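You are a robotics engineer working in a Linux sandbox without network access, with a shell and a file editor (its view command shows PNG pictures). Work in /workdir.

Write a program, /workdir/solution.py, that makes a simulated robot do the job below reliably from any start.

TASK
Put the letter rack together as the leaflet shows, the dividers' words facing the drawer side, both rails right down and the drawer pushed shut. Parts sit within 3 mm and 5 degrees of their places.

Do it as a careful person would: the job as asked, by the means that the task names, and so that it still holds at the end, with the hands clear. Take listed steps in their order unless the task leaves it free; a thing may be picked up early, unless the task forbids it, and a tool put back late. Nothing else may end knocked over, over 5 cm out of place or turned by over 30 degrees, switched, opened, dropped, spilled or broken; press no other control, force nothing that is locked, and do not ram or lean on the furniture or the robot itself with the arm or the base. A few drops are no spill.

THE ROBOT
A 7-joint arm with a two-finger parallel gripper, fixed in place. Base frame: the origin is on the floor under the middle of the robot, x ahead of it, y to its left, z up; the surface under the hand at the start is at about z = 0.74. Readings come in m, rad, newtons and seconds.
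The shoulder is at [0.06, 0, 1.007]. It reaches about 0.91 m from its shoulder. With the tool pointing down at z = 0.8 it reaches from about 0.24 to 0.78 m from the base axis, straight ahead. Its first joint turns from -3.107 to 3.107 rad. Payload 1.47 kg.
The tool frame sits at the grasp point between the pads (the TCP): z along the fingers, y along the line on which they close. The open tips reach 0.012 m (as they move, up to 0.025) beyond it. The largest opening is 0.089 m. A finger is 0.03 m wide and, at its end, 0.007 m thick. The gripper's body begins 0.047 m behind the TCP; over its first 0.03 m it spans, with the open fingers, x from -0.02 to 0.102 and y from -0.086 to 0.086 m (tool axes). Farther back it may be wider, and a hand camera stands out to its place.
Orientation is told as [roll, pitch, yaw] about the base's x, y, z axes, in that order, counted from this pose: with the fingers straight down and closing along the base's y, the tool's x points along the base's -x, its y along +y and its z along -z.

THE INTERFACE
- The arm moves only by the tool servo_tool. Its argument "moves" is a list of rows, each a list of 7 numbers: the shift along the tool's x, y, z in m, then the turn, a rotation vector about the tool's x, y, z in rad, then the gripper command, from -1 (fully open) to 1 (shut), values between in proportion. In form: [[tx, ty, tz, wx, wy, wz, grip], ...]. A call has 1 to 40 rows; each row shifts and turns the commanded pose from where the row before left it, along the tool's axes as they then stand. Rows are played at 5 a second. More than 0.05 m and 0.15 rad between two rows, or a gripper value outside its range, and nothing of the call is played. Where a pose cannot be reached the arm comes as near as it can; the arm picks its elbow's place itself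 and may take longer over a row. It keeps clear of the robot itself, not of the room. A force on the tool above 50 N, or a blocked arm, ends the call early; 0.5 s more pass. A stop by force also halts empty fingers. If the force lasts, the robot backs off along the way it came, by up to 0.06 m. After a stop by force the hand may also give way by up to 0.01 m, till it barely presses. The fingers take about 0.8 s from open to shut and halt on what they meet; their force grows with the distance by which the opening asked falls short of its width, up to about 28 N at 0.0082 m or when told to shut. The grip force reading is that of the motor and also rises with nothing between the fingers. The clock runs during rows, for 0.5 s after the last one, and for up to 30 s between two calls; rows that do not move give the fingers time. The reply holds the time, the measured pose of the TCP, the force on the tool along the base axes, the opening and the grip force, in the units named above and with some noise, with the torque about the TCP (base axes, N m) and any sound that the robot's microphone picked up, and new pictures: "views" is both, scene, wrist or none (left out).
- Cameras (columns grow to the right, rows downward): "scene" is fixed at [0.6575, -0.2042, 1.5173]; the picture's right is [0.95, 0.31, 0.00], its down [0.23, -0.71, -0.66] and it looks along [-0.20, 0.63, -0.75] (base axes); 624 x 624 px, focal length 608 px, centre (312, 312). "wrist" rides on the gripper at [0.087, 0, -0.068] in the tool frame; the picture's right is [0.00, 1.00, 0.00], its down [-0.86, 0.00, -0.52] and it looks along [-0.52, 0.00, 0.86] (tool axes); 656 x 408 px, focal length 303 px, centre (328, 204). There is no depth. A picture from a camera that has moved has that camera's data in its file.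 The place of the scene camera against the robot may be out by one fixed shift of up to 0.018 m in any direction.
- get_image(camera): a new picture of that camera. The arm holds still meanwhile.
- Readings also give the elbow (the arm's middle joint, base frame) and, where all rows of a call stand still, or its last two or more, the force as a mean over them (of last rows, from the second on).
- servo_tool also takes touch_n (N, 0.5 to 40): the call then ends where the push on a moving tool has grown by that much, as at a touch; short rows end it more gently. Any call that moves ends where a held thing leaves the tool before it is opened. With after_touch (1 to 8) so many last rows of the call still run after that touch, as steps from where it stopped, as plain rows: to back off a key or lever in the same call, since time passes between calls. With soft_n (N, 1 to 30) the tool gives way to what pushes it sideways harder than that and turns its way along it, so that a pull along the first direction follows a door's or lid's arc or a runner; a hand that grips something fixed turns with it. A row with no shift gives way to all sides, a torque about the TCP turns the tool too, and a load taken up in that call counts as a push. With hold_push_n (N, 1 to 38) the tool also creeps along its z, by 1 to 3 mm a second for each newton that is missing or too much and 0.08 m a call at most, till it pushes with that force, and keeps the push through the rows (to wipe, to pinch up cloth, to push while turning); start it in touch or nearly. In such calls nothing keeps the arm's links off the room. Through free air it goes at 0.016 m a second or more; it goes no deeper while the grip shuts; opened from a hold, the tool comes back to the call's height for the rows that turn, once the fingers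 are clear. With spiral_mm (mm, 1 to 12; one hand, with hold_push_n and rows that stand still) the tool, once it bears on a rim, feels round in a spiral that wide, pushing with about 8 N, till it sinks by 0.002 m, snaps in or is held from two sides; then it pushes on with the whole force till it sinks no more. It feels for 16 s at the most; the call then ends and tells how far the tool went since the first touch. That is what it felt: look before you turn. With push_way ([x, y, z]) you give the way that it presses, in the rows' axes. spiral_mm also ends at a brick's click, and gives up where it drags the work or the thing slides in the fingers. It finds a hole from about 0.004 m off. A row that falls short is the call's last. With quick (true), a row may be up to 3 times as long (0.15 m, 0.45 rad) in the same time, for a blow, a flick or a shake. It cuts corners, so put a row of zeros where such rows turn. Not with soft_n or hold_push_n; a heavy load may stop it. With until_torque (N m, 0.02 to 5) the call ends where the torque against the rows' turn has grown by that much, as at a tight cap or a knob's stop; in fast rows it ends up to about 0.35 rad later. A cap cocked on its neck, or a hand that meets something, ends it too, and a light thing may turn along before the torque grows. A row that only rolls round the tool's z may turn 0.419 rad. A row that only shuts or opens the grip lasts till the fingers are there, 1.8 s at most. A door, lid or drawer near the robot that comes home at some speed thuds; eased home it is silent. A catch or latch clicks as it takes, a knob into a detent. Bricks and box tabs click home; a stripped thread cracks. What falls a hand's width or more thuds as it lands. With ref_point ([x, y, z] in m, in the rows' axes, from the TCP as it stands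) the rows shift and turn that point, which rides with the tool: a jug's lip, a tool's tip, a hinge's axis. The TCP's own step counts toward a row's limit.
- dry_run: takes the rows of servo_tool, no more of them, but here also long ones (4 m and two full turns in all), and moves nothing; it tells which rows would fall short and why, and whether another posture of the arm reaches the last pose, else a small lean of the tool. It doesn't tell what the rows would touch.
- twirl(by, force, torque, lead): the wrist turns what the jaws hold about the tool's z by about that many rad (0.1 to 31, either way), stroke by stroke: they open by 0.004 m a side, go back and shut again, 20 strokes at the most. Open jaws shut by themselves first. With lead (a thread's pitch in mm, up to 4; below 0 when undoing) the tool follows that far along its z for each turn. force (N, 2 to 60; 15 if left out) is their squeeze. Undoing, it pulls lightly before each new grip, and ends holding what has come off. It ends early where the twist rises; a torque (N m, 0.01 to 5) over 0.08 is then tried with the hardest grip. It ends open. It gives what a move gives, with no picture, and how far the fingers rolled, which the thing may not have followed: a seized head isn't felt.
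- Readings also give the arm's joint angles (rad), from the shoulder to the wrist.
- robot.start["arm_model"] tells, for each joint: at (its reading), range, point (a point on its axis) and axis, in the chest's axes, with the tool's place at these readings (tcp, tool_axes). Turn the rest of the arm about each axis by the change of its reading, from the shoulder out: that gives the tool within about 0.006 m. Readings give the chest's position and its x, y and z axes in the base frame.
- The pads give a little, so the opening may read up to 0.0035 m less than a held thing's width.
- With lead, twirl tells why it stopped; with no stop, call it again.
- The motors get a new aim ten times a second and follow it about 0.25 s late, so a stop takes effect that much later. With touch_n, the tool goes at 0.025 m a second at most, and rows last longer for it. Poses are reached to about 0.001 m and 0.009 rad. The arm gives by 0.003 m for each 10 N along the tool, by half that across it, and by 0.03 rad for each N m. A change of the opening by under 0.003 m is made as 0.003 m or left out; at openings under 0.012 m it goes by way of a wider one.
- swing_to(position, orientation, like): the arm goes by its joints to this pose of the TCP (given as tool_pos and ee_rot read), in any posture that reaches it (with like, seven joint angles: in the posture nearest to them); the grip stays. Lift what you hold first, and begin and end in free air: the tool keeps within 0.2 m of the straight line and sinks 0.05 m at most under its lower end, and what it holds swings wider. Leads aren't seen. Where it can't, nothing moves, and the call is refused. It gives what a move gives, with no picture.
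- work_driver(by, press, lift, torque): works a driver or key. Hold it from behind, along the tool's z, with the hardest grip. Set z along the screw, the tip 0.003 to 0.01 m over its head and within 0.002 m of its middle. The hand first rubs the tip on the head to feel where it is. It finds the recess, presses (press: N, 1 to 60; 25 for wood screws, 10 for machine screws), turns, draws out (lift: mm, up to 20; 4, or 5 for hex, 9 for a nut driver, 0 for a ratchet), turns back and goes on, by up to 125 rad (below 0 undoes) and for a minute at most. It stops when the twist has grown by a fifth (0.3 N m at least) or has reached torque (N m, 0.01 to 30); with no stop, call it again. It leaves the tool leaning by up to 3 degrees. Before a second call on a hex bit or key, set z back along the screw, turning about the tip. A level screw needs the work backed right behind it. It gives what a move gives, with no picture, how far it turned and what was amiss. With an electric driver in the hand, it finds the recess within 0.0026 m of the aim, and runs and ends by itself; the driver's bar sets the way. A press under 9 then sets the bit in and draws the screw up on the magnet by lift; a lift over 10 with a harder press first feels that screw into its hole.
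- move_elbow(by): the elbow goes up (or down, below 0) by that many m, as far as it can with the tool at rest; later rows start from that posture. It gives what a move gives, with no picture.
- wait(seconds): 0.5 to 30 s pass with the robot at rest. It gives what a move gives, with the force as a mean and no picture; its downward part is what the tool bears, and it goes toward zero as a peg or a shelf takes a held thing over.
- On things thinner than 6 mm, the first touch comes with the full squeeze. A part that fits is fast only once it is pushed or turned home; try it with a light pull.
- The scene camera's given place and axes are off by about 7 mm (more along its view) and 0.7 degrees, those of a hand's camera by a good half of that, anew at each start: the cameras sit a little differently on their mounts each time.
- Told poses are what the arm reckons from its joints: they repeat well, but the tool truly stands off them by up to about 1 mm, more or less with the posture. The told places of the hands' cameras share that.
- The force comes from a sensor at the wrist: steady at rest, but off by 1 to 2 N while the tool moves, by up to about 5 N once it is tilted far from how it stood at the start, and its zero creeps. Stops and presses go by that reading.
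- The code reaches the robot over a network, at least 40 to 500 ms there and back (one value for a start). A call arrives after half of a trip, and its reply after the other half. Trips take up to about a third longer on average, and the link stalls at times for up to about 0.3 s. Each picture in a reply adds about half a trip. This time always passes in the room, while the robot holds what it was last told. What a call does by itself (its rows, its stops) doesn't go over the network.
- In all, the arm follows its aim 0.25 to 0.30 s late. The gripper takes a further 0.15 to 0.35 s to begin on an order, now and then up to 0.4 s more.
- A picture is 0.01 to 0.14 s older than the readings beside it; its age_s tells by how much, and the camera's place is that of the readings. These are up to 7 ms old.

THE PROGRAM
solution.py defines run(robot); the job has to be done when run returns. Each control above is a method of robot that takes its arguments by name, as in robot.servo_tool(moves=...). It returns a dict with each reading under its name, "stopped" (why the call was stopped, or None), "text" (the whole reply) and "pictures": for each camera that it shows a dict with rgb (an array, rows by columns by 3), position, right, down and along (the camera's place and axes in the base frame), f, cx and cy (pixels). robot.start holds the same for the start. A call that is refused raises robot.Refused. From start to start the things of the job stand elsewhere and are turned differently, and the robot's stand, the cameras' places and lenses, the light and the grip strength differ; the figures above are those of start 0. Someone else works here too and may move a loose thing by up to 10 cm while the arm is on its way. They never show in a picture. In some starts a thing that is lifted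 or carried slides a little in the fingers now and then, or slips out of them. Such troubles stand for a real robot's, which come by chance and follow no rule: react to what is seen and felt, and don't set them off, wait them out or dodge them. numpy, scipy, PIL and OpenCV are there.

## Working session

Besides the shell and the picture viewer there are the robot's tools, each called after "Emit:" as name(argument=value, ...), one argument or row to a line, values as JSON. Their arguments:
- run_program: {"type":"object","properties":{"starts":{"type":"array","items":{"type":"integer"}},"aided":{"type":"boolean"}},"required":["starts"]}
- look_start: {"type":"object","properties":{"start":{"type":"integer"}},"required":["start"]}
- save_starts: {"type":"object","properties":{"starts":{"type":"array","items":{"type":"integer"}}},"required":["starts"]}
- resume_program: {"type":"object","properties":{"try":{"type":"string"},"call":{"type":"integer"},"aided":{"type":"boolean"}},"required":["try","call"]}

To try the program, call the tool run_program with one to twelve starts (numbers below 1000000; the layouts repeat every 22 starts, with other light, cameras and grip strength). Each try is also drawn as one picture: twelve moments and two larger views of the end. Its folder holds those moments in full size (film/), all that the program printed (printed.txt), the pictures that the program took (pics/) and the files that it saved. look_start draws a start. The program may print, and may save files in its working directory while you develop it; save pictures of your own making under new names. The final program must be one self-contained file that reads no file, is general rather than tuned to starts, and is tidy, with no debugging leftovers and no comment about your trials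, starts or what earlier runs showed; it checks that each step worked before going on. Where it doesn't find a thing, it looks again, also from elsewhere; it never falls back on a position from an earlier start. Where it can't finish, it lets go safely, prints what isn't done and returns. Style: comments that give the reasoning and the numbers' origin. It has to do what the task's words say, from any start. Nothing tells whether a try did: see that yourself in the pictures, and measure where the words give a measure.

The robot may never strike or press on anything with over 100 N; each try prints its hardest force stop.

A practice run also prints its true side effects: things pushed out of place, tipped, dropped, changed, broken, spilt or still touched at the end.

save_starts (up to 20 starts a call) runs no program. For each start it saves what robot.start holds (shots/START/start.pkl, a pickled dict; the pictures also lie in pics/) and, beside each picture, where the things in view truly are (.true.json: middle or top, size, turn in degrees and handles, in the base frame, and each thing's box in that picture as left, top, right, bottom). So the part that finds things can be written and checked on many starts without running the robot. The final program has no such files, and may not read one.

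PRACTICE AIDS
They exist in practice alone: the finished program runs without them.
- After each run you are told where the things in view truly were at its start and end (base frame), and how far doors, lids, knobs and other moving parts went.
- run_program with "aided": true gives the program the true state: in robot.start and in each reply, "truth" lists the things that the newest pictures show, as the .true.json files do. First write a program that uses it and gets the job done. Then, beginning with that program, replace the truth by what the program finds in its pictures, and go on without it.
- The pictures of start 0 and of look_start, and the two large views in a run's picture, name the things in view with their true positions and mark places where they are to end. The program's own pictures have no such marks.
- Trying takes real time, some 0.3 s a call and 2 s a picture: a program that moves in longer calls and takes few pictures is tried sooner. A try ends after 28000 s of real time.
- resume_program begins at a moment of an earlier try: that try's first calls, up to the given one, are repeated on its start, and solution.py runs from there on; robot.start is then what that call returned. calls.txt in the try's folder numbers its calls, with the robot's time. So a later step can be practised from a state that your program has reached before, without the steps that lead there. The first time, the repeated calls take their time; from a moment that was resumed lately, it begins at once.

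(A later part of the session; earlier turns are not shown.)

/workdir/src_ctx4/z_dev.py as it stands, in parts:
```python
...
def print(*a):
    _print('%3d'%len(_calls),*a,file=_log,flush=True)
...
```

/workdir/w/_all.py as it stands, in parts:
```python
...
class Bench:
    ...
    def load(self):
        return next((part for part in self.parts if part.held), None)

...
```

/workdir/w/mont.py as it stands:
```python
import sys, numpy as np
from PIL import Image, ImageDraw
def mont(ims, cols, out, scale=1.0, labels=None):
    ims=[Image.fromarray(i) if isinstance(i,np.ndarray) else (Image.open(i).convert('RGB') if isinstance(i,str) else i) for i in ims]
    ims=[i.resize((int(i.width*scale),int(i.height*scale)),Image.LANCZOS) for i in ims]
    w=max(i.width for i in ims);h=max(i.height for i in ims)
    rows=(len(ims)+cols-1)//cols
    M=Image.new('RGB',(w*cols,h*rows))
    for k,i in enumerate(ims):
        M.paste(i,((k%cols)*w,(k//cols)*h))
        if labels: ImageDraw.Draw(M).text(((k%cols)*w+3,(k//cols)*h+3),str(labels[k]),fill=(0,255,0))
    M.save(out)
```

```bash
cd /workdir && cat src/h_steps.py src/z_dev.py build.py
```

```text
# ----------------------------------------------------------------------------
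# The leaflet's steps 2 to 8.
# ----------------------------------------------------------------------------

DRAWER_SEAT = shift(MOUTH_X * MM, (-BASE_Y - DRAWER_FACE) * MM, MOUTH_ZS[0] * MM)


class Job(Handling):
    # -- dividers -------------------------------------------------------------

    def divider_grasps(self, divider, overlap=24):
        top = DIVIDER_TOPS[divider.name.split()[0]]
        return [grasp(0, 0, top - overlap, 6, spin) for spin in (np.pi, 0)]

    def shows_words(self, divider, view):
        """Whether the divider's -y face has print on it: it runs just under the top."""
        top = DIVIDER_TOPS[divider.name.split()[0]]
        band = np.stack(np.meshgrid(np.arange(-28, 29), -3, np.arange(top - 22, top - 8)), -1).reshape(-1, 3)
        points = carry(divider.at, band * MM)
        seen = self.eyes.in_sight(view, points, self.things)
        if seen.mean() < 0.5:
            raise Trouble(f"the face of the {divider.name} is hidden")
        grey = np.log(sample(view.rgb, self.eyes.project(view, points[seen])[0])[:, 1])
        spread = np.ptp(np.percentile(grey, [5, 95]))
        print(f"  words {spread:.2f} seen {seen.mean():.2f}") #D
        return spread > 0.2

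    def shift_tray(self, way):
        """Slide the dividers' tray by the nearest divider in it."""
        arm = self.arm
        waiting = self.in_tray()
        handle = min(waiting, key=lambda d: arm.bearing(d.at[:3, 3])[1])
        self.face_robot(handle)
        hold = self.roomiest(self.divider_grasps(handle, 30), lambda g: [(handle.at @ g, 0.024)], [handle])
        arm.open_to(0.024)
        self.inspect(handle, hold, (0, -0.09, 0))
        self.take(handle, hold)
        start = arm.aim
        arm.nudge(way, pace=4 * MM)
        print("  tray shifted", way / MM, arm.stopped, arm.force, arm.reply["wrist_torque"], arm.opening) #D
        self.let_go(handle, 0.024)
        self.tray_shift += arm.aim[:3, 3] - start[:3, 3]
        for thing in [self.trays[0]] + [d for d in waiting if d is not handle]:
            thing.at = arm.aim @ inverse(start) @ thing.at
        arm.nudge(60 * MM * UP, pace=12 * MM)
        view = self.look_at(carry(self.trays[0].at, [0, 0, 0.05]), 0.32, arm.to_polar(arm.aim)[5] / 2, 0.3)
        for divider in waiting:
            if not self.spot(divider, [view], divider.at[:3, 3], 0.025, self.footings(divider)[:1], 1):
                self.lose(divider)

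    def fetch_divider(self, divider, slot):
        self.face_robot(divider)
        self.arm.open_to(0.024)
        hold = self.choose(divider, self.divider_grasps(divider), [slot], 0.024, 0.014)
        if not self.shows_words(divider, self.inspect(divider, hold, (0, -0.09, 0))):
            divider.at = divider.at @ turn(z=np.pi)
            hold = self.choose(divider, self.divider_grasps(divider), [slot], 0.024, 0.014)
        self.take(divider, hold)
        self.lift(divider)

    def put_divider(self, divider):
        arm = self.arm
        slot = shift(SLOT_X * MM, SLOT_YS[self.dividers.index(divider)] * MM, (BASE_TOP - TAB) * MM)
        if not divider.held:
            self.fetch_divider(divider, slot)

        def corner_at(depth, short, tilt=5 * DEG):
            """One corner of the tab goes in first, short of the slot's end."""
            return slot @ shift((40 - short) * MM, 0, (TAB - depth) * MM) @ turn(y=tilt) @ shift(-40 * MM)

        self.line_up(divider, corner_at(-3, 3.5), (40, 0, 0), [1])
        lined = arm.aim @ inverse(self.hand_for(divider, corner_at(-3, 3.5)))
        self.ease_in(divider, -UP, 7.5 * MM, [(0, y, 0) for y in (2, -2, 3.5, -3.5, 5, -5)])
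        # With that corner against the slot's end, the other one is sure to clear its own.
        path = [corner_at(4.5, 3.5), corner_at(4.5, -2.5), corner_at(5, -2.5, 0), slot @ shift(z=-3 * MM)]
        arm.feel(*[lined @ self.hand_for(divider, place) for place in path], force=8, pace=1.5 * MM)
        print("  in", self.off(divider, slot), arm.stopped, arm.force - arm.free_force) #D
        if self.off(divider, slot)[2] > 2.5 or not self.grips(divider):
            raise Trouble(f"the {divider.name} does not go down")
        self.let_go(divider, 0.014)
        arm.nudge(60 * MM * UP, pace=12 * MM)
        self.check(divider, slot, [self.look()])

    # -- rails ----------------------------------------------------------------

    def put_rail(self, rail):
        arm = self.arm
        x = RAIL_XS[self.rails.index(rail)]
        seats = [shift(x * MM, 0, BASE_TOP * MM) @ turn(z=yaw) for yaw in (np.pi / 2, -np.pi / 2)]
        # The fingers would meet the dividers' ears, so the rail is let go a little high.
        high = shift(z=9 * MM)
        if not rail.held:
            grasps = [grasp(along, 0, RAIL_TOP - 15, 6, spin, lean * DEG)
                      for lean in (0, 10, 20, 30) for along in (0, -12, 12, -24, 24, -36, 36) for spin in (0, np.pi)]
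            hold = self.choose(rail, grasps, [high @ seat for seat in seats], 0.024, 0.014)
            arm.open_to(0.024)
            self.inspect(rail, hold, (0, -0.07, 0))
            self.take(rail, hold)
            self.lift(rail)
        seat = max(seats, key=lambda seat: self.clearance(rail, high @ seat, 0.014))
        self.line_up(rail, shift(z=33 * MM) @ seat, (0, 0, 0), [0, 1])
        self.ease_in(rail, -UP, 24 * MM, [(2, 0, 0), (-2, 0, 0), (0, 2, 0), (0, -2, 0), (4, 0, 0), (-4, 0, 0)])
        print("  in", self.off(rail, high @ seat), arm.stopped, arm.force - arm.free_force) #D
        self.let_go(rail, 0.014)
        arm.nudge(25 * MM * UP, pace=8 * MM)
        arm.open_to(0)
        above = arm.aim
        arm.feel(shift(z=-24 * MM) @ above, force=12, pace=1.5 * MM)
        tips = carry(inverse(self.base.at) @ arm.tool, hand_shape(0).skin)[:, 2].min() / MM
        print("  pressed", tips - BASE_TOP - RAIL_TOP, arm.stopped, arm.force - arm.free_force) #D
        arm.move(above, shift(z=50 * MM) @ above, pace=12 * MM)
        self.check(rail, seat, [self.look()])

    def clearance(self, part, place, opening):
        """The bare hand's room with the held part at a pose on the base."""
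        tool = self.hand_for(part, place)
        if not self.arm.reaches(tool):
            return -1.0
        return self.room(tool, opening, spare=[part])

    # -- drawer ---------------------------------------------------------------

    def drawer_in_mouth(self):
        x, y, z = self.off(self.drawer, DRAWER_SEAT)[:3]
        return not self.drawer.held and abs(x) < 3 and -65 < y < 3

    def put_drawer(self, drawer):
        """Hold the drawer by its sides near the front, and slide it half way in."""
        arm = self.arm

        def out_by(mm):
            """The drawer has 1 mm of play in height, and is held in the middle of that."""
            return DRAWER_SEAT @ shift(0, -mm * MM, 0.5 * MM)

        if not drawer.held:
            grasps = [grasp(0, -13 + 0.4 * lean, 9 + 0.26 * lean, 50, spin, lean * DEG)
                      for lean in (0, 10, 20) for spin in (np.pi / 2, -np.pi / 2)]
            hold = self.choose(drawer, grasps, [out_by(44)], 0.064, 0.058)
            arm.open_to(0.064)
            self.inspect(drawer, hold, (0.06, 0, 0))
            self.take(drawer, hold)
            self.lift(drawer)
        self.line_up(drawer, out_by(84), (0, DRAWER_BACK, 0), [0, 2])
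        inward, lined = self.base.at[:3, 1], arm.aim
        try:
            self.ease_in(drawer, inward, 10 * MM,
                         [(0, 0, 1.5), (0, 0, -1.5), (2, 0, -1.5), (2, 0, 1.5), (-2, 0, 1.5), (-2, 0, -1.5)])
            print("  entered", self.off(drawer, out_by(74)), arm.force - arm.free_force) #D
            arm.nudge(30 * MM * inward, pace=2 * MM, soft_n=2, touch_n=8)
            arm.aim = arm.tool
            print("  in", self.off(drawer, out_by(44)), arm.stopped, arm.force - arm.free_force) #D
            if self.off(drawer, DRAWER_SEAT)[1] < -58 or not self.grips(drawer):
                raise Trouble("the drawer does not go in")
        except Trouble:
            # Lifted from here, it would pry up the base.
            arm.move(shift(*-4 * MM * inward) @ lined, pace=2 * MM)
            raise
        self.let_go(drawer, 0.058)
        arm.nudge(45 * MM * UP, pace=10 * MM)

    def shut_drawer(self, drawer):
        """Push on the front plate with a fingertip on each side of the knob."""
        arm = self.arm
        inward, shut = self.base.at[:3, 1], self.base.at @ DRAWER_SEAT
        pushes = [grasp(0, DRAWER_FACE - 5 - 15, 13, 28, spin) for spin in (np.pi / 2, -np.pi / 2)]
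        push = self.roomiest(pushes, lambda g: [(shut @ g, 0.028)], [drawer, self.base])
        arm.open_to(0.028)
        behind = shut @ shift(y=(self.off(drawer, DRAWER_SEAT)[1] - 8) * MM) @ push
        self.travel(shift(z=45 * MM) @ behind)
        if not arm.feel(behind):
            self.lose(drawer)
            raise Trouble("the fingers met something in front of the drawer")
        arm.feel(shift(*4 * MM * inward) @ shut @ push, force=4, pace=2 * MM)
        print("  shut", between(shut, arm.tool @ inverse(push)) / UNITS, arm.stopped, arm.force - arm.free_force) #D
        back = shift(*-8 * MM * inward) @ arm.aim
        arm.move(back, shift(z=70 * MM) @ back, pace=10 * MM)
        self.check(drawer, DRAWER_SEAT, [self.look_at_front()])

    def look_at_front(self):
        front = carry(self.base.at, np.array([MOUTH_X / 2, -BASE_Y, BASE_TOP]) * MM)
        return self.look_from(front, 0.28, -self.base.at[:3, 1])

    def find_drawer(self, drawer):
        """Most of the drawer may be hidden in the base, so that is tried first."""
        if size(drawer.last - (self.base.at @ DRAWER_SEAT)[:3, 3]) < 0.08:
            views, found = [self.look_at_front()], []
            for out in range(0, 66, 5):
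                drawer.at = self.base.at @ DRAWER_SEAT @ shift(y=-out * MM)
                found.append((self.eyes.fit({drawer: SEATED / [4, 1, 4, 2, 4, 4]}, views)[0], drawer.at))
            share, drawer.at = max(found, key=lambda entry: entry[0])
            print("  in the mouth", np.round([s for s, _ in found], 2)) #D
            if share > 0.55:
                return
            drawer.at = None
        self.find(drawer)

    # -- pen cup --------------------------------------------------------------

    def put_cup(self, cup):
        arm = self.arm
        floor = shift(*RECESS + (BASE_TOP - RECESS_DEPTH) * MM * UP)
        outward = arm.bearing(self.base.at[:3, 3])[0] - heading(self.base.at)
        seats = [floor @ turn(z=outward + yaw * DEG) for yaw in sorted(range(-140, 141, 20), key=abs)]
        if not cup.held:
            cup.at = shift(*cup.at[:3, 3]) @ turn(z=arm.bearing(cup.at[:3, 3])[0])
            grasps = [grasp(0, 0, CUP_TOP - 20, 48, 0, lean * DEG) @ shift(z=10 * MM) for lean in range(0, 51, 5)]
            grasps = [g for g in grasps if arm.slack(shift(z=20 * MM) @ cup.at @ g) > 15 * MM]
            hold = self.choose(cup, grasps, seats, 0.07, 0.06)
            arm.open_to(0.07)
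            self.inspect(cup, hold, (0, 0.07, 0))
            self.take(cup, hold)
            self.lift(cup)
        seat = max(seats, key=lambda seat: self.clearance(cup, seat, 0.06))
        self.line_up(cup, shift(z=(RECESS_DEPTH + 4) * MM) @ seat, (0, 0, 0), [0, 1])
        self.ease_in(cup, -UP, 8 * MM, [(3, 0, 0), (0, 3, 0), (-3, 0, 0), (0, -3, 0)])
        arm.feel(shift(z=-8 * MM) @ arm.aim, force=4, pace=1 * MM)
        print("  in", self.off(cup, seat), arm.stopped, arm.force - arm.free_force) #D
        self.let_go(cup, 0.062)
        arm.move(arm.aim @ shift(z=-70 * MM), pace=10 * MM)
        self.check(cup, seat, [self.look()])

    # -- the whole job --------------------------------------------------------

    def check_all(self):
        """A last look from two sides, which also leaves the hand high above the rack."""
        self.arm.open_to(FULL_OPENING)
        views = [self.look_at_front(), self.look_from(carry(self.base.at, [0, 0, 0.07]), 0.32, self.base.at[:3, 0])]
        for part, seat in list(self.seats.items()):
            self.check(part, seat, views)
        self.finished = True

    def next_step(self):
        """The next thing to do. The parts go in in the leaflet's order."""
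        lost = [thing for thing in self.things if thing.at is None and thing not in self.seats]
        part = self.load or next((part for part in self.parts if part not in self.seats), None)
        if not self.overview:
            return self.find_all,
        if self.bumped:
            return self.review,
        if lost:
            if lost[0] is self.trays[0]:
                return self.place_tray,
            return self.find_drawer if lost[0] is self.drawer else self.find, lost[0]
        if part is None:
            return self.check_all,
        if part.held and self.askew:
            return self.regrip, part
        if part is self.drawer and self.drawer_in_mouth():
            return self.shut_drawer, part
        if not part.held and self.drawer not in self.seats and self.cramped():
            return self.bring_base,
        if part in self.in_tray():
            way = self.tray_pull()
            if self.arm.bearing(part.at[:3, 3])[1] > UPRIGHT_REACH + 2 * MM:
                return self.shift_tray, way * (1 + 6 * MM / size(way))
            # The tray has to end within 5 cm of where it stood.
            if size(self.tray_shift) > 35 * MM and self.dividers[1] in self.seats:
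                return self.shift_tray, -self.tray_shift
        put = (self.put_divider if part in self.dividers else self.put_rail if part in self.rails
               else self.put_drawer if part is self.drawer else self.put_cup)
        return put, part

    def back_off(self):
        """After a mishap: note what has left the hand, and draw straight up."""
        arm, part = self.arm, self.load
        arm.move(rest=3)
        if part and not self.grips(part):
            self.lose(part)
        elif not part and arm.opening > 2 * MM:
            arm.open_to(min(arm.opening + 8 * MM, FULL_OPENING))
        self.askew = True
        arm.move(self.within_reach(shift(z=40 * MM) @ arm.aim), pace=5 * MM)

    def do(self, action, *arguments):
        action(*arguments)

    def work(self):
        self.finished = False
        mishaps = [0] * (len(self.parts) + 1)
        while not self.finished:
            try:
                self.do(*self.next_step())
            except Trouble as trouble:
                print("TROUBLE", trouble)
                mishaps[len(self.seats)] += 1 + 2 * ("to be seen" in str(trouble))
                if max(mishaps) > 4:
                    raise
                self.back_off()


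def run(robot):
    try:
        Job(robot).work()
    except Trouble as trouble:
        print("Not done:", trouble)


import pickle, sys, time, traceback, builtins
_log=open('dev.txt','w'); _calls=[]; _print=builtins.print
np.set_printoptions(linewidth=200,suppress=True,precision=3)
def print(*a):
    _print('%3d'%len(_calls),*a,file=_log,flush=True)
class _Robot:
    def __init__(s,r): s.r=r; s.start=r.start; s.Refused=r.Refused
    def __getattr__(s,n):
        def f(**k):
            r=getattr(s.r,n)(**k); _calls.append((n,k,r)); return r
        return f
_run=run; _jobs=[]; _init=Job.__init__; _fits=[]
def _i(s,r): _init(s,r); _jobs.append(s)
Job.__init__=_i
_look=Job.look
def _l(s):
    v=_look(s); v.call=len(_calls); return v
_lose=Job.lose
def _lo(s,t):
    print('  LOSE',t.name,'held' if t.held else '', None if t.at is None else (t.place(s.arm.tool)[:3,3]-[0,0,s.table])/MM); _lose(s,t)
Job.lose=_lo
Job.look=_l
_fit=Eyes.fit
def _f(s,loose,views,*a,**k):
    before={t.name:(None if t.at is None else t.at.copy(),t.held) for t in s.things}
    q=_fit(s,loose,views,*a,**k)
    _fits.append(dict(call=len(_calls),views=[v.call for v in views],loose={t.name:l for t,l in loose.items()},before=before,after={t.name:(None if t.at is None else t.at.copy(),t.held) for t in s.things},seats={t.name:v for t,v in s.things[0].riders.items()},mount=s.mount.copy(),q=q,args=(a,k)))
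    return q
Eyes.fit=_f
def run(robot):
    t0=time.time()
    try: _run(_Robot(robot))
    except Exception: print(traceback.format_exc()); _print('CRASH')
    j=_jobs[0]
    print('real %.0f cpu %.0f sim %.0f'%(time.time()-t0,time.process_time(),j.arm.reply['t']))
    pickle.dump(dict(start=robot.start,calls=_calls,fits=_fits,wood=j.wood,lens=j.eyes.lens,things={t.name:(t.at,t.held) for t in j.things}),open('log.pkl','wb'))
_KEYS='wood table ahead middle tray_shift bumped pulls hold askew'.split()
def _do(s,action,*a):
    r=s.arm.reply
    pickle.dump(dict(job={k:getattr(s,k) for k in _KEYS},arm={k:getattr(s.arm,k) for k in('aim','grip','free_force','shoulder')},eyes={k:getattr(s.eyes,k) for k in('mount','lens')},ov=[(v.raw.astype(np.uint8),v.focal,v.centre,v.tool) for v in s.overview],at={t.name:(t.at,t.held,t.last) for t in s.things},seats={t.name:v for t,v in s.seats.items()}),open('check_%.1f_%d.pkl'%(r['t'],round(r['tool_pos'][0]*1e4)),'wb'))
    print('STEP',action.__name__,*[getattr(x,'name',x) for x in a],'t',r['t'])
    action(*a)
Job.do=_do
_w=Job.work
def _work(s):
    import glob
    r=s.arm.robot.start
    if r['t']>0:
        run_,call_=open('/workdir/w/resume.txt').read().split()
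        t_=[l.split()[-1] for l in open(f'/workdir/runs/{run_}/dev.txt') if 'STEP' in l and l.split()[0]==call_][-1]
        c=pickle.load(open(sorted(glob.glob(f'/workdir/runs/{run_}/check_{float(t_):.1f}_*.pkl'))[0],'rb'))
        print('resumed',run_,call_,t_,r['t'],between(c['arm']['aim'],s.arm.tool)/UNITS)
        s.__dict__.update(c['job']); s.arm.__dict__.update(c['arm']); s.eyes.__dict__.update(c['eyes'])
        s.overview=[View(dict(rgb=a,f=f,cx=m[0]+.5,cy=m[1]+.5),T,0.089).balance(s.wood) for a,f,m,T in c['ov']]
        for t in s.things: t.at,t.held,t.last=c['at'][t.name]
        s.seats.update({t:c['seats'][t.name] for t in s.things if t.name in c['seats']})
    _w(s)
Job.work=_work
_start=Job.__init__
def _i2(s,r):
    if r.start['t']>0:
        st=pickle.load(open('/workdir/shots/0/start.pkl','rb'))
        r.start={**st,**r.start,'pictures':st['pictures']}
    _start(s,r)
Job.__init__=_i2
import glob,sys
final='final' in sys.argv
pat='[a-y]' if final else '[a-z]'
src=''.join(open(f).read() for f in sorted(glob.glob(f'/workdir/src/{pat}_*.py')))
if final: src=''.join(l for l in src.splitlines(True) if not l.rstrip().endswith('#D'))
open('/workdir/solution.py','w').write(src)
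compile(src,'solution.py','exec')
```

```bash
cd /workdir; ls w; cat w/floor.py w/th.py w/ck.py w/ctx.py w/sum.sh
```

```text
_all.py
a.png
a.txt
all.txt
b.png
b.txt
c.png
cal4.pkl
calls.py
ck.py
ctx.py
data.py
exp1.py
exp_head.py
floor.py
k1.py
lib.py
m0.png
m1.py
m12.png
m18.png
m2.py
m3.py
m4.py
m6.png
meas.py
mont.py
o.png
o1.png
o1.txt
o2.png
o2.txt
pulls.py
resume.txt
showfit.py
sum.sh
t1.py
t10.py
t11.py
t12.py
t13.py
t14.py
t2.py
t3.py
t4.py
t5.py
t6.py
t7.py
t8.py
t9.py
th.py
tools.py
v.py
var.txt
from ck import *
ims=[]
for s in (22,23,24,25,28,29,30,32,33,35,36):
    L,J,view,state=checkpoint(f'018_start{s}',12)
    xs,ys=np.meshgrid(np.arange(0.1,0.95,.005),np.arange(-.65,.65,.005),indexing='ij')
    pts=carry(J.arm.radial(J.ahead,0,J.table),np.stack([xs,ys,0*xs],-1).reshape(-1,3))
    yes=no=0
    for v in J.overview:
        wood=sample(v.colour('wood'),J.eyes.project(v,pts)[0].reshape(*xs.shape,2)).ravel()>.5
        seen=J.eyes.in_sight(v,pts,[t for t in J.things if t.at is not None])&(J.eyes.project(v,pts)[1][:,2]>0)
        yes=yes+(wood&seen); no=no+(~wood&seen)
    im=np.stack([no/6*255+(no>0)*60,yes/6*255+(yes>0)*80,(yes+no==0)*160],-1).clip(0,255).reshape(*xs.shape,3)[::-1,::-1].astype(np.uint8)
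    im=cv2.resize(im,None,fx=1.75,fy=1.75); cv2.putText(im,str(s),(5,20),0,.7,(255,255,255),2); ims.append(im)
save(*ims)
from ck import *
def grid_round(J,c,reach):
    line=np.arange(-reach,reach,.006)
    return np.stack(np.meshgrid(line+c[0],line+c[1],J.table+np.arange(0.001,.15,.006),indexing='ij'),-1).reshape(len(line)**2,-1,3)
ims=[]
for run,call,name,vs in (('018_start22',48,'blue divider',(51,53)),('018_start25',221,'second rail',(224,226)),('018_start24',None,'pen cup',None)):
    if call is None: break
    L,J,view,state=checkpoint(run,call); t=[t for t in J.things if t.name==name][0]
    views=[view(c) for c in vs]
    t0=time.time(); found=J.eyes.hunt(t.shape,views,grid_round(J,t.last,.2),3); print(time.time()-t0)
    res=[]
    for T,sc in found:
        t.at=T; sh=J.eyes.fit({t:ANYHOW},views,(6,4,3,2,1.5))[0]; print(round(sc,2),round(sh,2),(t.at[:3,3]*1e3).round(),round(tilt(t.at)/DEG),between(T,t.at)/UNITS); res.append((sh,t.at))
    t.at=None
    ims+=[np.uint8(np.dstack([J.eyes.evidence(views[0],next(iter(t.shape.paint)))*127+127]*3))]
    t.at=max(res,key=lambda r:r[0])[1]
    ims+=[overlay(J.eyes,views[0],[t])]
save(*ims)
from ctx import *
import os
def checkpoint(run,call):
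    t_=[l.split()[-1] for l in open(f'/workdir/runs/{run}/dev.txt') if 'STEP' in l and l.split()[0]==str(call)][-1]
    c=pickle.load(open(sorted(glob.glob(f'/workdir/runs/{run}/check_{float(t_):.1f}_*.pkl'))[0],'rb'))
    L,s,view,state=load(run.split('start')[1],run[:3])
    s.__dict__.update(c['job']); s.arm.read(L['calls'][call-1][2] if call else L['start']); s.arm.__dict__.update(c['arm']); s.eyes.__dict__.update(c['eyes'])
    s.overview=[View(dict(rgb=a,f=f,cx=m[0]+.5,cy=m[1]+.5),T,0.089).balance(s.wood) for a,f,m,T in c['ov']]
    for t in s.things: t.at,t.held,t.last=c['at'][t.name]
    s.seats.update({t:c['seats'][t.name] for t in s.things if t.name in c['seats']})
    return L,s,view,state
def tell(J):
    for t in J.things:
        if t.at is not None:
            T=t.place(J.arm.tool); print('%15s'%t.name,((T[:3,3]-[0,0,J.table])*1e3).round(),'yaw',round(heading(T)/DEG),'polar',np.round(J.arm.bearing(T[:3,3]),3),'held'*t.held)
from lib import *
np.set_printoptions(linewidth=200,suppress=True,precision=3)
def load(start,run=None):
    d=sorted(glob.glob(f'/workdir/runs/{run or "*"}_start{start}'))[-1]
    L=pickle.load(open(d+'/log.pkl','rb'))
    class R: start=L['start']
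    if 'arm_model' not in R.start or 'scene' not in (R.start.get('pictures') or {}):
        st=pickle.load(open('/workdir/shots/0/start.pkl','rb')); R.start={**st,**R.start,'pictures':st['pictures']}
    J=Job(R); J.wood=L['wood']; J.eyes.lens=L.get('lens',J.eyes.lens)
    def view(c):
        r=L['calls'][c-1][2]; v=View(r['pictures']['wrist'],toolpose(r),r['opening']).balance(L['wood']); v.call=c; return v
    def state(c,k=0,when='before'):
        f=[f for f in L['fits'] if f['call']==c][k]
        J.eyes.mount=f['mount'].copy()
        J.seats.clear()
        for t in J.things: t.at,t.held=f[when][t.name]
        J.seats.update({t:f['seats'][t.name] for t in J.things if t.name in f.get('seats',{})})
        J.table=J.base.at[2,3] if J.base.at is not None else TABLE
        return f
    return L,J,view,state
def save(*ims):
    H=max(i.shape[0] for i in ims); W=max(i.shape[1] for i in ims)
    ims=[np.pad(i,((0,H-i.shape[0]),(0,W-i.shape[1]),(0,0))) for i in ims]
    n=max(1,1400//W)
    while len(ims)%n and len(ims)>n: ims.append(ims[0]*0)
    cv2.imwrite('/workdir/w/o.png',np.vstack([np.hstack(ims[k:k+n]) for k in range(0,len(ims),n)])[...,::-1])
#!/bin/bash
# sum.sh RUN : troubles and ends of all starts of a run
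for d in /workdir/runs/$1_start*; do echo "== ${d##*/} $(grep -c 'STEP bring' $d/dev.txt) pulls; $(tail -1 $d/dev.txt)"; grep 'TROUBLE\|LOSE\|Not done\|found\|Error\|set down\|in the mouth' $d/dev.txt | sed 's/the commanded pose.*//; s/the force on the tool changed.*/touch/' | cut -c1-150; done
```

View /workdir/start0/pics/000_scene.png

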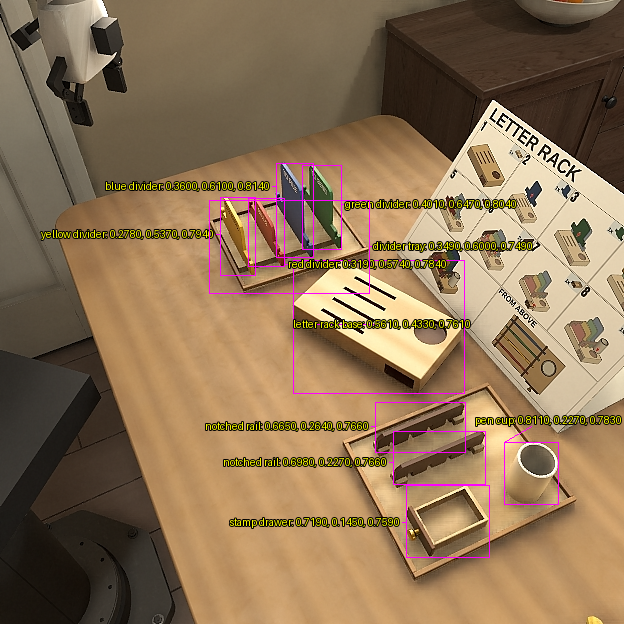

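```bash
cd /workdir && cat w/lib.py w/pulls.py; ls runs | tr '\n' ' '; bash w/sum.sh 018 | head -120
```

```text
import sys,glob,time
src=''.join(open(f).read() for f in sorted(glob.glob('/workdir/src/[a-y]_*.py')))
exec(compile(src,'/workdir/w/_all.py','exec')); open('/workdir/w/_all.py','w').write(src)
import pickle
from mont import mont
DOWN=pose(np.diag([-1.,1,-1]))
def toolpose(r): return pose(Rotation.from_euler('xyz',r['ee_rot']).as_matrix(),r['tool_pos'])@DOWN
def tpose(t): return shift(*t['centre'][:2],t['foot_top_z'][0])@turn(z=t['yaw']*DEG)
def overlay(eyes,view,things,scale=1,crop=False):
    im=np.clip(view.rgb*[160,125,90],0,255).astype(np.uint8); im=cv2.resize(im,None,fx=scale,fy=scale,interpolation=cv2.INTER_CUBIC); allp=[]
    for t in things:
        idx,n,miss,c=eyes.match(view,t,list(set(things+eyes.things)),1.5)
        px=eyes.project(view,carry(t.place(view.tool),t.shape.points[idx]))[0]; allp+=list(px)
        for p,m,k in zip(px,miss,c):
            col=(0,255,0) if abs(m)<.7 and k>.05 else ((255,0,0) if k>.05 else (255,0,255))
            cv2.circle(im,tuple(((p+.5)*scale-.5).round().astype(int)),int(scale>=3),col,-1)
    if crop and allp:
        lo=np.maximum((np.min(allp,0)-12)*scale,0).astype(int); hi=((np.max(allp,0)+12)*scale).astype(int); im=im[lo[1]:hi[1],lo[0]:hi[0]]
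    return im
from ck import *
from scipy.optimize import least_squares
rows=[]
for d in sorted(glob.glob('/workdir/runs/01[1-9]_start*')+glob.glob('/workdir/runs/0[2-9][0-9]_start*')):
    if not os.path.exists(d+'/log.pkl'): continue
    steps=[l.split() for l in open(d+'/dev.txt') if ' STEP ' in l]
    L=None
    for a,b in zip(steps,steps[1:]):
        if a[2]!='bring_base': continue
        try:
            A,B=[pickle.load(open(sorted(glob.glob(f'{d}/check_{float(s[-1]):.1f}_*.pkl'))[0],'rb'))['at']['base'][0] for s in (a,b)]
        except Exception: continue
        if A is None or B is None: continue
        L=L or pickle.load(open(d+'/log.pkl','rb'))
        idx=[i for i in range(int(a[0]),int(b[0])) if 'hold_push_n' in L['calls'][i][1]]
        if not idx: continue
        path=[carry(toolpose(L['calls'][i][2]),[0,0,.025])[:2] for i in [idx[0]-1]+idx]
        rows.append((d[-11:],A,B,np.array(path)))
def sim(A,B,path,p):
    cx,c=p[:2]; way=(carry(B,RECESS)-carry(A,RECESS)); at=A
    for _ in range(30):
        lever=at[:3,:3]@(RECESS*cx); w=way/30
        ang=np.cross(lever,w)[2]/(c*c+lever@lever)
        at=shift(*w)@at@shift(*RECESS)@turn(z=ang)@shift(*-RECESS)
    return wrap(heading(B)-heading(at))/DEG
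r=least_squares(lambda p:[sim(A,B,P,p) for _,A,B,P in rows],[1,.1],loss='cauchy',f_scale=2); print(r.x)
for (n,A,B,P),e in zip(rows,r.fun):
    way=(carry(B,RECESS)-carry(A,RECESS))[:2]
    print(n,'len %3.0f'%(size(way)*1e3),'angle to lever %4.0f'%(wrap(np.arctan2(way[1],way[0])-heading(A)-.23)/DEG),'turn %5.1f'%(wrap(heading(B)-heading(A))/DEG),'err %.1f'%e,'old %.1f'%sim(A,B,P,[1,.1]),'pin-recess',((P[-1]-carry(B,RECESS)[:2])*1e3).round(),'dir',(way/size(way)).round(2))
003_start16 004_start4 005_start19 006_start4 007_start22 007_start23 007_start24 007_start25 007_start26 007_start27 007_start28 007_start29 007_start30 007_start31 007_start32 008_start33 008_start34 008_start35 008_start36 008_start37 008_start38 008_start39 008_start40 008_start41 008_start42 008_start43 009_start29 009_start34 010_start26 010_start34 011_start26 011_start34 012_start26 012_start27 012_start34 013_start26 013_start27 013_start34 014_start34 015_start34 016_start34 017_start34 018_start22 018_start23 018_start24 018_start25 018_start28 018_start29 018_start30 018_start31 018_start32 018_start33 018_start35 018_start36 019_start31 == 018_start22 1 pulls;  59 real 226 cpu 40 sim 180
 36 TROUBLE the blue divider has slid in the fingers
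 41   set down [ 0.114  0.137 10.242 -0.049 -0.015 -0.135] [0.16 0.41 0.73]
 46 TROUBLE the hand was stopped on its way (stopped in row 1: the held thing left the tool; 
 47   LOSE blue divider held [526.935 396.728  37.011]
 59 TROUBLE the blue divider is not to be seen
 59 Not done: the blue divider is not to be seen
== 018_start23 1 pulls; 222 real 667 cpu 49 sim 687
 54   LOSE yellow divider  [547.152 311.037   8.184]
 59   found yellow divider [ 1.821 -0.626 -0.448] 7.736391806658749
== 018_start24 2 pulls; 269 real 787 cpu 85 sim 854
125   LOSE first rail  [742.597 188.881   6.784]
125 TROUBLE the first rail is not where it was
133   found first rail [ 16.118 -21.837  -0.471] 6.313629884972083
157   LOSE second rail  [716.411 232.341   6.653]
157 TROUBLE the second rail is not where it was
165   found second rail [ 10.312 -27.268  -0.378] 6.274772051340749
188   LOSE drawer  [748.132 103.658   5.977]
188 TROUBLE the drawer is not where it was
196   found drawer [ 27.358 -19.569  -0.053] 5.92393823942472
225   LOSE pen cup  [855.045 168.653   6.241]
225 TROUBLE the pen cup is not where it was
233   found pen cup [16.499 -5.193 -6.241] 2.2625615270222e-05
236   LOSE pen cup  [871.544 163.461   0.   ]
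236 TROUBLE the pen cup is not where it was
244   found pen cup [-0.304  0.044  0.   ] 2.9003760393386813e-05
247   LOSE pen cup  [871.241 163.505   0.   ]
247 TROUBLE the pen cup is not where it was
255   found pen cup [ 0.342 -0.588  0.   ] 3.609044363361846e-05
258   LOSE pen cup  [871.583 162.917   0.   ]
258 TROUBLE the pen cup is not where it was
266   found pen cup [0.176 0.412 0.   ] 4.9077783392803553e-05
269   LOSE pen cup  [871.759 163.329   0.   ]
269 TROUBLE the pen cup is not where it was
269 Not done: the pen cup is not where it was
== 018_start25 1 pulls; 250 real 763 cpu 92 sim 741
 17   found blue divider [18.869  4.291  7.5  ] 7.500302884339338
 85 TROUBLE the yellow divider has slid in the fingers
 90   set down [-0.173 -0.016  1.617 -0.114 -0.228 -0.23 ] [-0.12  0.03  0.58]
135 TROUBLE the first rail has slid in the fingers
140   set down [-0.211 -0.772 10.252 -0.104  0.311 -0.006] [-0.11 -0.13  1.59]
162 TROUBLE the first rail does not find its way in
167   set down [-0.149 -0.594 -0.107 -0.091 -0.163  0.   ] [ 0.05 -0.03  0.48]
185 TROUBLE the first rail does not find its way in
190   set down [-0.261 -0.488  0.032  0.121  0.097  0.   ] [-0.1   0.    0.46]
219 TROUBLE the hand was stopped on its way (stopped in row 13: the held thing left the tool; 
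220   LOSE second rail held [594.409 175.064  91.519]
232   found second rail [-237.134 -192.788  -85.802] 5.716573886849985
236   LOSE second rail  [357.276 -17.725   5.717]
236 TROUBLE the second rail is not where it was
250 TROUBLE the second rail is not to be seen
250 Not done: the second rail is not to be seen
== 018_start28 1 pulls; 261 real 787 cpu 44 sim 800
 44 TROUBLE the blue divider does not go down
 49   set down [-0.142  0.115  3.933 -0.064 -0.126 -0.   ] [-0.09 -0.22  0.76]
217 TROUBLE the pen cup has slid in the fingers
222   set down [ 0.467  0.486 -0.83   0.203  0.071 -0.175] [-0.14 -0.34  0.9 ]
228 TROUBLE the pen cup has slid in the fingers
233   set down [-0.282  0.184 -1.23   0.093  0.204 -0.076] [-0.27 -0.36  1.19]
239 TROUBLE the pen cup has slid in the fingers
244   set down [ 0.775 -0.589 -1.455 -0.062 -0.213  0.099] [ 0.09 -0.17  1.26]
250 TROUBLE the pen cup has slid in the fingers
255   set down [ 0.136  0.156 -1.399  0.298  0.177 -0.085] [-0.21 -0.39  1.35]
261 TROUBLE the pen cup has slid in the fingers
261 Not done: the pen cup has slid in the fingers
== 018_start29 2 pulls; 223 real 719 cpu 47 sim 718
199   LOSE base  [478.23  219.268   1.325]
199 TROUBLE the base is not where it was
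211 TROUBLE the base is not to be seen
223 TROUBLE the base is not to be seen
223 Not done: the base is not to be seen
== 018_start30 1 pulls; 206 real 641 cpu 46 sim 659
== 018_start31 2 pulls; 109 real 311 cpu 63 sim 275
 23 TROUBLE the blue divider is not to be seen
 31   found blue divider [  48.758 -102.952   -0.056] -0.05567645955706357
 36   found green divider [ 94.309 -85.375   7.597] 7.597042759404649
 41   found yellow divider [-61.209 -94.106   6.915] 6.915398513258175
 46   found red divider [ -5.216 -90.121   7.422] 7.422223539184314
 66   LOSE blue divider  [670.335 243.568  -0.056]
 66 TROUBLE the blue divider is not where it was
 74   found blue divider [-0.76  15.958  6.217] 6.161774780406026
 93 TROUBLE the hand has no room
 97 TROUBLE the hand has no room
101 TROUBLE the hand has no room
105 TROUBLE the hand has no room
109 TROUBLE the hand has no room
109 Not done: the hand has no room
== 018_start32 1 pulls; 298 real 803 cpu 59 sim 817
 31 TROUBLE the blue divider has slid in the fingers
 36   set down [ 1.278  0.71   8.923  0.005 -0.16  -0.156] [ 0.26 -0.03  1.16]
 42 TROUBLE the blue divider has slid in the fingers
 47   set down [ 0.395 -0.001  4.063 -0.095  0.04   0.129] [-0.21 -0.17  1.  ]
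 53 TROUBLE the blue divider has slid in the fingers
 58   set down [-0.368 -0.057 -0.879 -0.023  0.334  0.171] [-0.21  0.42  0.81]
 97 TROUBLE the green divider has slid in the fingers
102   set down [-0.563  0.439 -0.197  0.049  0.298 -0.114] [0.09 0.22 0.54]
225 TROUBLE the hand was stopped on its way (stopped in row 28: the held thing left the tool; 
226   LOSE drawer held [489.877 477.996  41.909]
232   found drawer [  0.409   9.823 -42.021] -0.11156400675016442
241 TROUBLE the hand was stopped on its way (stopped in row 6: the held thing left the tool; 
242   LOSE drawer held [459.63  442.557  32.587]
248   found drawer [  1.667   9.688 -32.593] -0.0055000832130946975
== 018_start33 1 pulls; 249 real 744 cpu 64 sim 802
 17   found fittings tray [74.232 67.959  0.307] 0.3068775268910695
 55   LOSE yellow divider  [534.619 271.297   8.666]
 60   found yellow divider [ 2.446 -0.692 -1.177] 7.48928083957856
114 TROUBLE the red divider does not go down
119   set down [ 3.391  0.368  1.725 -0.075 -1.179 -0.001] [-0.21 -0.17  0.59]
213   LOSE drawer  [664.166  -0.407   8.654]
213 TROUBLE the drawer is not in its place
218   in the mouth [0.58 0.29 0.2  0.07 0.04 0.02 0.02 0.01 0.01 0.01 0.01 0.01 0.01 0.01]
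== 018_start35 1 pulls; 231 real 672 cpu 56 sim 656
 54   LOSE yellow divider  [549.527 259.063   8.089]
 59   found yellow divider [ 3.002 -1.402 -0.984] 7.104433534123489
114 TROUBLE the red divider does not go down
119   set down [-2.069 -0.014  1.959  0.046  1.269  0.   ] [-0.16  0.21  0.31]
== 018_start36 2 pulls;  53 real 158 cpu 16 sim 137
 37 TROUBLE the hand has no room
 41 TROUBLE the hand has no room
 45 TROUBLE the hand has no room
```

```bash
cd /workdir/w && cat > q.py <<'E'
import pickle,glob,re,collections
C=collections.Counter()
for d in sorted(glob.glob('/workdir/runs/018_*')):
    L=pickle.load(open(d+'/log.pkl','rb'))
    for n,k,r in L['calls']:
        t=r['text'].split('\n')[0]
        C[re.sub(r'[-\d.]+','#',t)[:200]+' | '+re.sub(r'[-\d.]+','#',str(r['stopped']))[:150]]+=1
for k,v in C.most_common(): print(v,k)
E
python q.py; cat ../runs/019_start31/printed.txt | head -30; cat ../solution.py | tail -30
```

```text
2330 t: # | None
95 t: # | stopped in row #: the force on the tool changed by as much as was asked; the commanded pose now lies on the row's line, as far along as the tool got
4 t: # | stopped in row #: the held thing left the tool; the commanded pose is now the measured one
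1 t: # | stopped in row #: the force on the tool passed its limit at # N (the readings are from after the stop); the commanded pose is now the measured one
swing 3.6 [0.077, -0.096, 0.023, 1.796, 0.0, 1.44, 0.0] [ 0.65 -0.01  0.3  -2.    2.    0.41] None 042]|wrist_force: [0.1, -0.1, -0.2]|wrist_torque: [0.03, 0.02, -0.01]|opening: 0.0888|finger_force: 0.2|joint angles: [0.077, -0.096, 0.023, 1.796, 0.0, 1.44, 0.0]|elbow: [0.0841, 0.0029, 1.304]|chest position: [-0.0002, 0.0001, 1.0069]|chest axes: [[1.0, 0.0, 0.0], [0.0, 1.0, 0.0], [0.0, 0.0, 1.0]]
{'stopped': None, 'text': 'every row is in reach', 'every row is in reach': '', 'pictures': {}}
{'stopped': None, 'text': 'would fall short: row 16, 17, 18, 19, 20, 21, 22, 23, 24, 25, 26, 27, 28, 29, 30 (row 16: the arm is stretched; short by 0.008 m and 0.0 rad; no clear posture reaches the last pose from here)', 'would fall short': 'row 16, 17, 18, 19, 20, 21, 22, 23, 24, 25, 26, 27, 28, 29, 30 (row 16: the arm is stretched; short by 0.008 m and 0.0 rad; no clear posture reaches the last pose from here)', 'pictures': {}}
0.35 45 ..... ..... ..... ..... ..... ..... ..... #....
0.35 65 #.... ..... ..... ..... ..... ..... ..... #....
0.35 85 ##### ..... ..... ..... ..... ..... ..... #....
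0.45 45 ..... ..... ..... ..... ..... ..... ..... .....
0.45 65 ..... ..... ..... ..... ..... ..... ..... .....
0.45 85 ..#.. ..... ..... ..... ooooo ..... ..... #....
0.55 45 ..... ..... ..... ..... ooooo ..... ..... .....
0.55 65 ..... ..... ..... ooooo ooooo ooooo ..... .....
0.55 85 ..... ..... ..... ooooo ooooo ooooo ..... .....

    def open_to(self, opening):
        self.grip = float(1 - 2 * opening / FULL_OPENING)
        self.move(rest=1)

def run(robot):
    np.set_printoptions(linewidth=200,suppress=True,precision=2)
    arm=Arm(robot)
    def swing(T,like):
        rot=Rotation.from_matrix((T@DOWN)[:3,:3]).as_euler('xyz')
        r=robot.swing_to(position=T[:3,3].tolist(),orientation=rot.tolist(),like=like); arm.read(r); arm.aim=T
        print('swing',r['t'],r['joint angles'],between(T,arm.tool)*1e3,r['stopped'],r['text'][-300:].replace('\n','|'))
    swing(arm.from_polar([0.1,.45,1.09,0,0,0]),[0.1,0,0,1.6,0,1.5,0])
    def dry(goal,n=30):
        a,b=arm.to_polar(arm.aim),np.array(goal)
        path=[arm.from_polar(a+(b-a)*k/n) for k in range(n+1)]
        r=robot.dry_run(moves=[[*between(p,q).tolist(),-1] for p,q in zip(path,path[1:])])
        return r
    print(dry([0.1,.5,.9,0,-1,0])); print(dry([0.1,.9,.9,0,0,0]))
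    for r_ in (.35,.45,.55):
      for tilt in (45,65,85):
        out=[]
        for az in range(0,360,45):
            s=''
            for spin in (-2.5,-1.6,0,1.6,2.5):
                g=[0.1,r_,.86,tilt*DEG*np.sin(az*DEG),-tilt*DEG*np.cos(az*DEG),spin]
                ok='all' in dry(g,12)['text'][:60]
                s+=('#' if ok else '.') if arm.reaches(arm.from_polar(g)) else ('o' if ok else '_')
            out.append(s)
        print(r_,tilt,*out)
```

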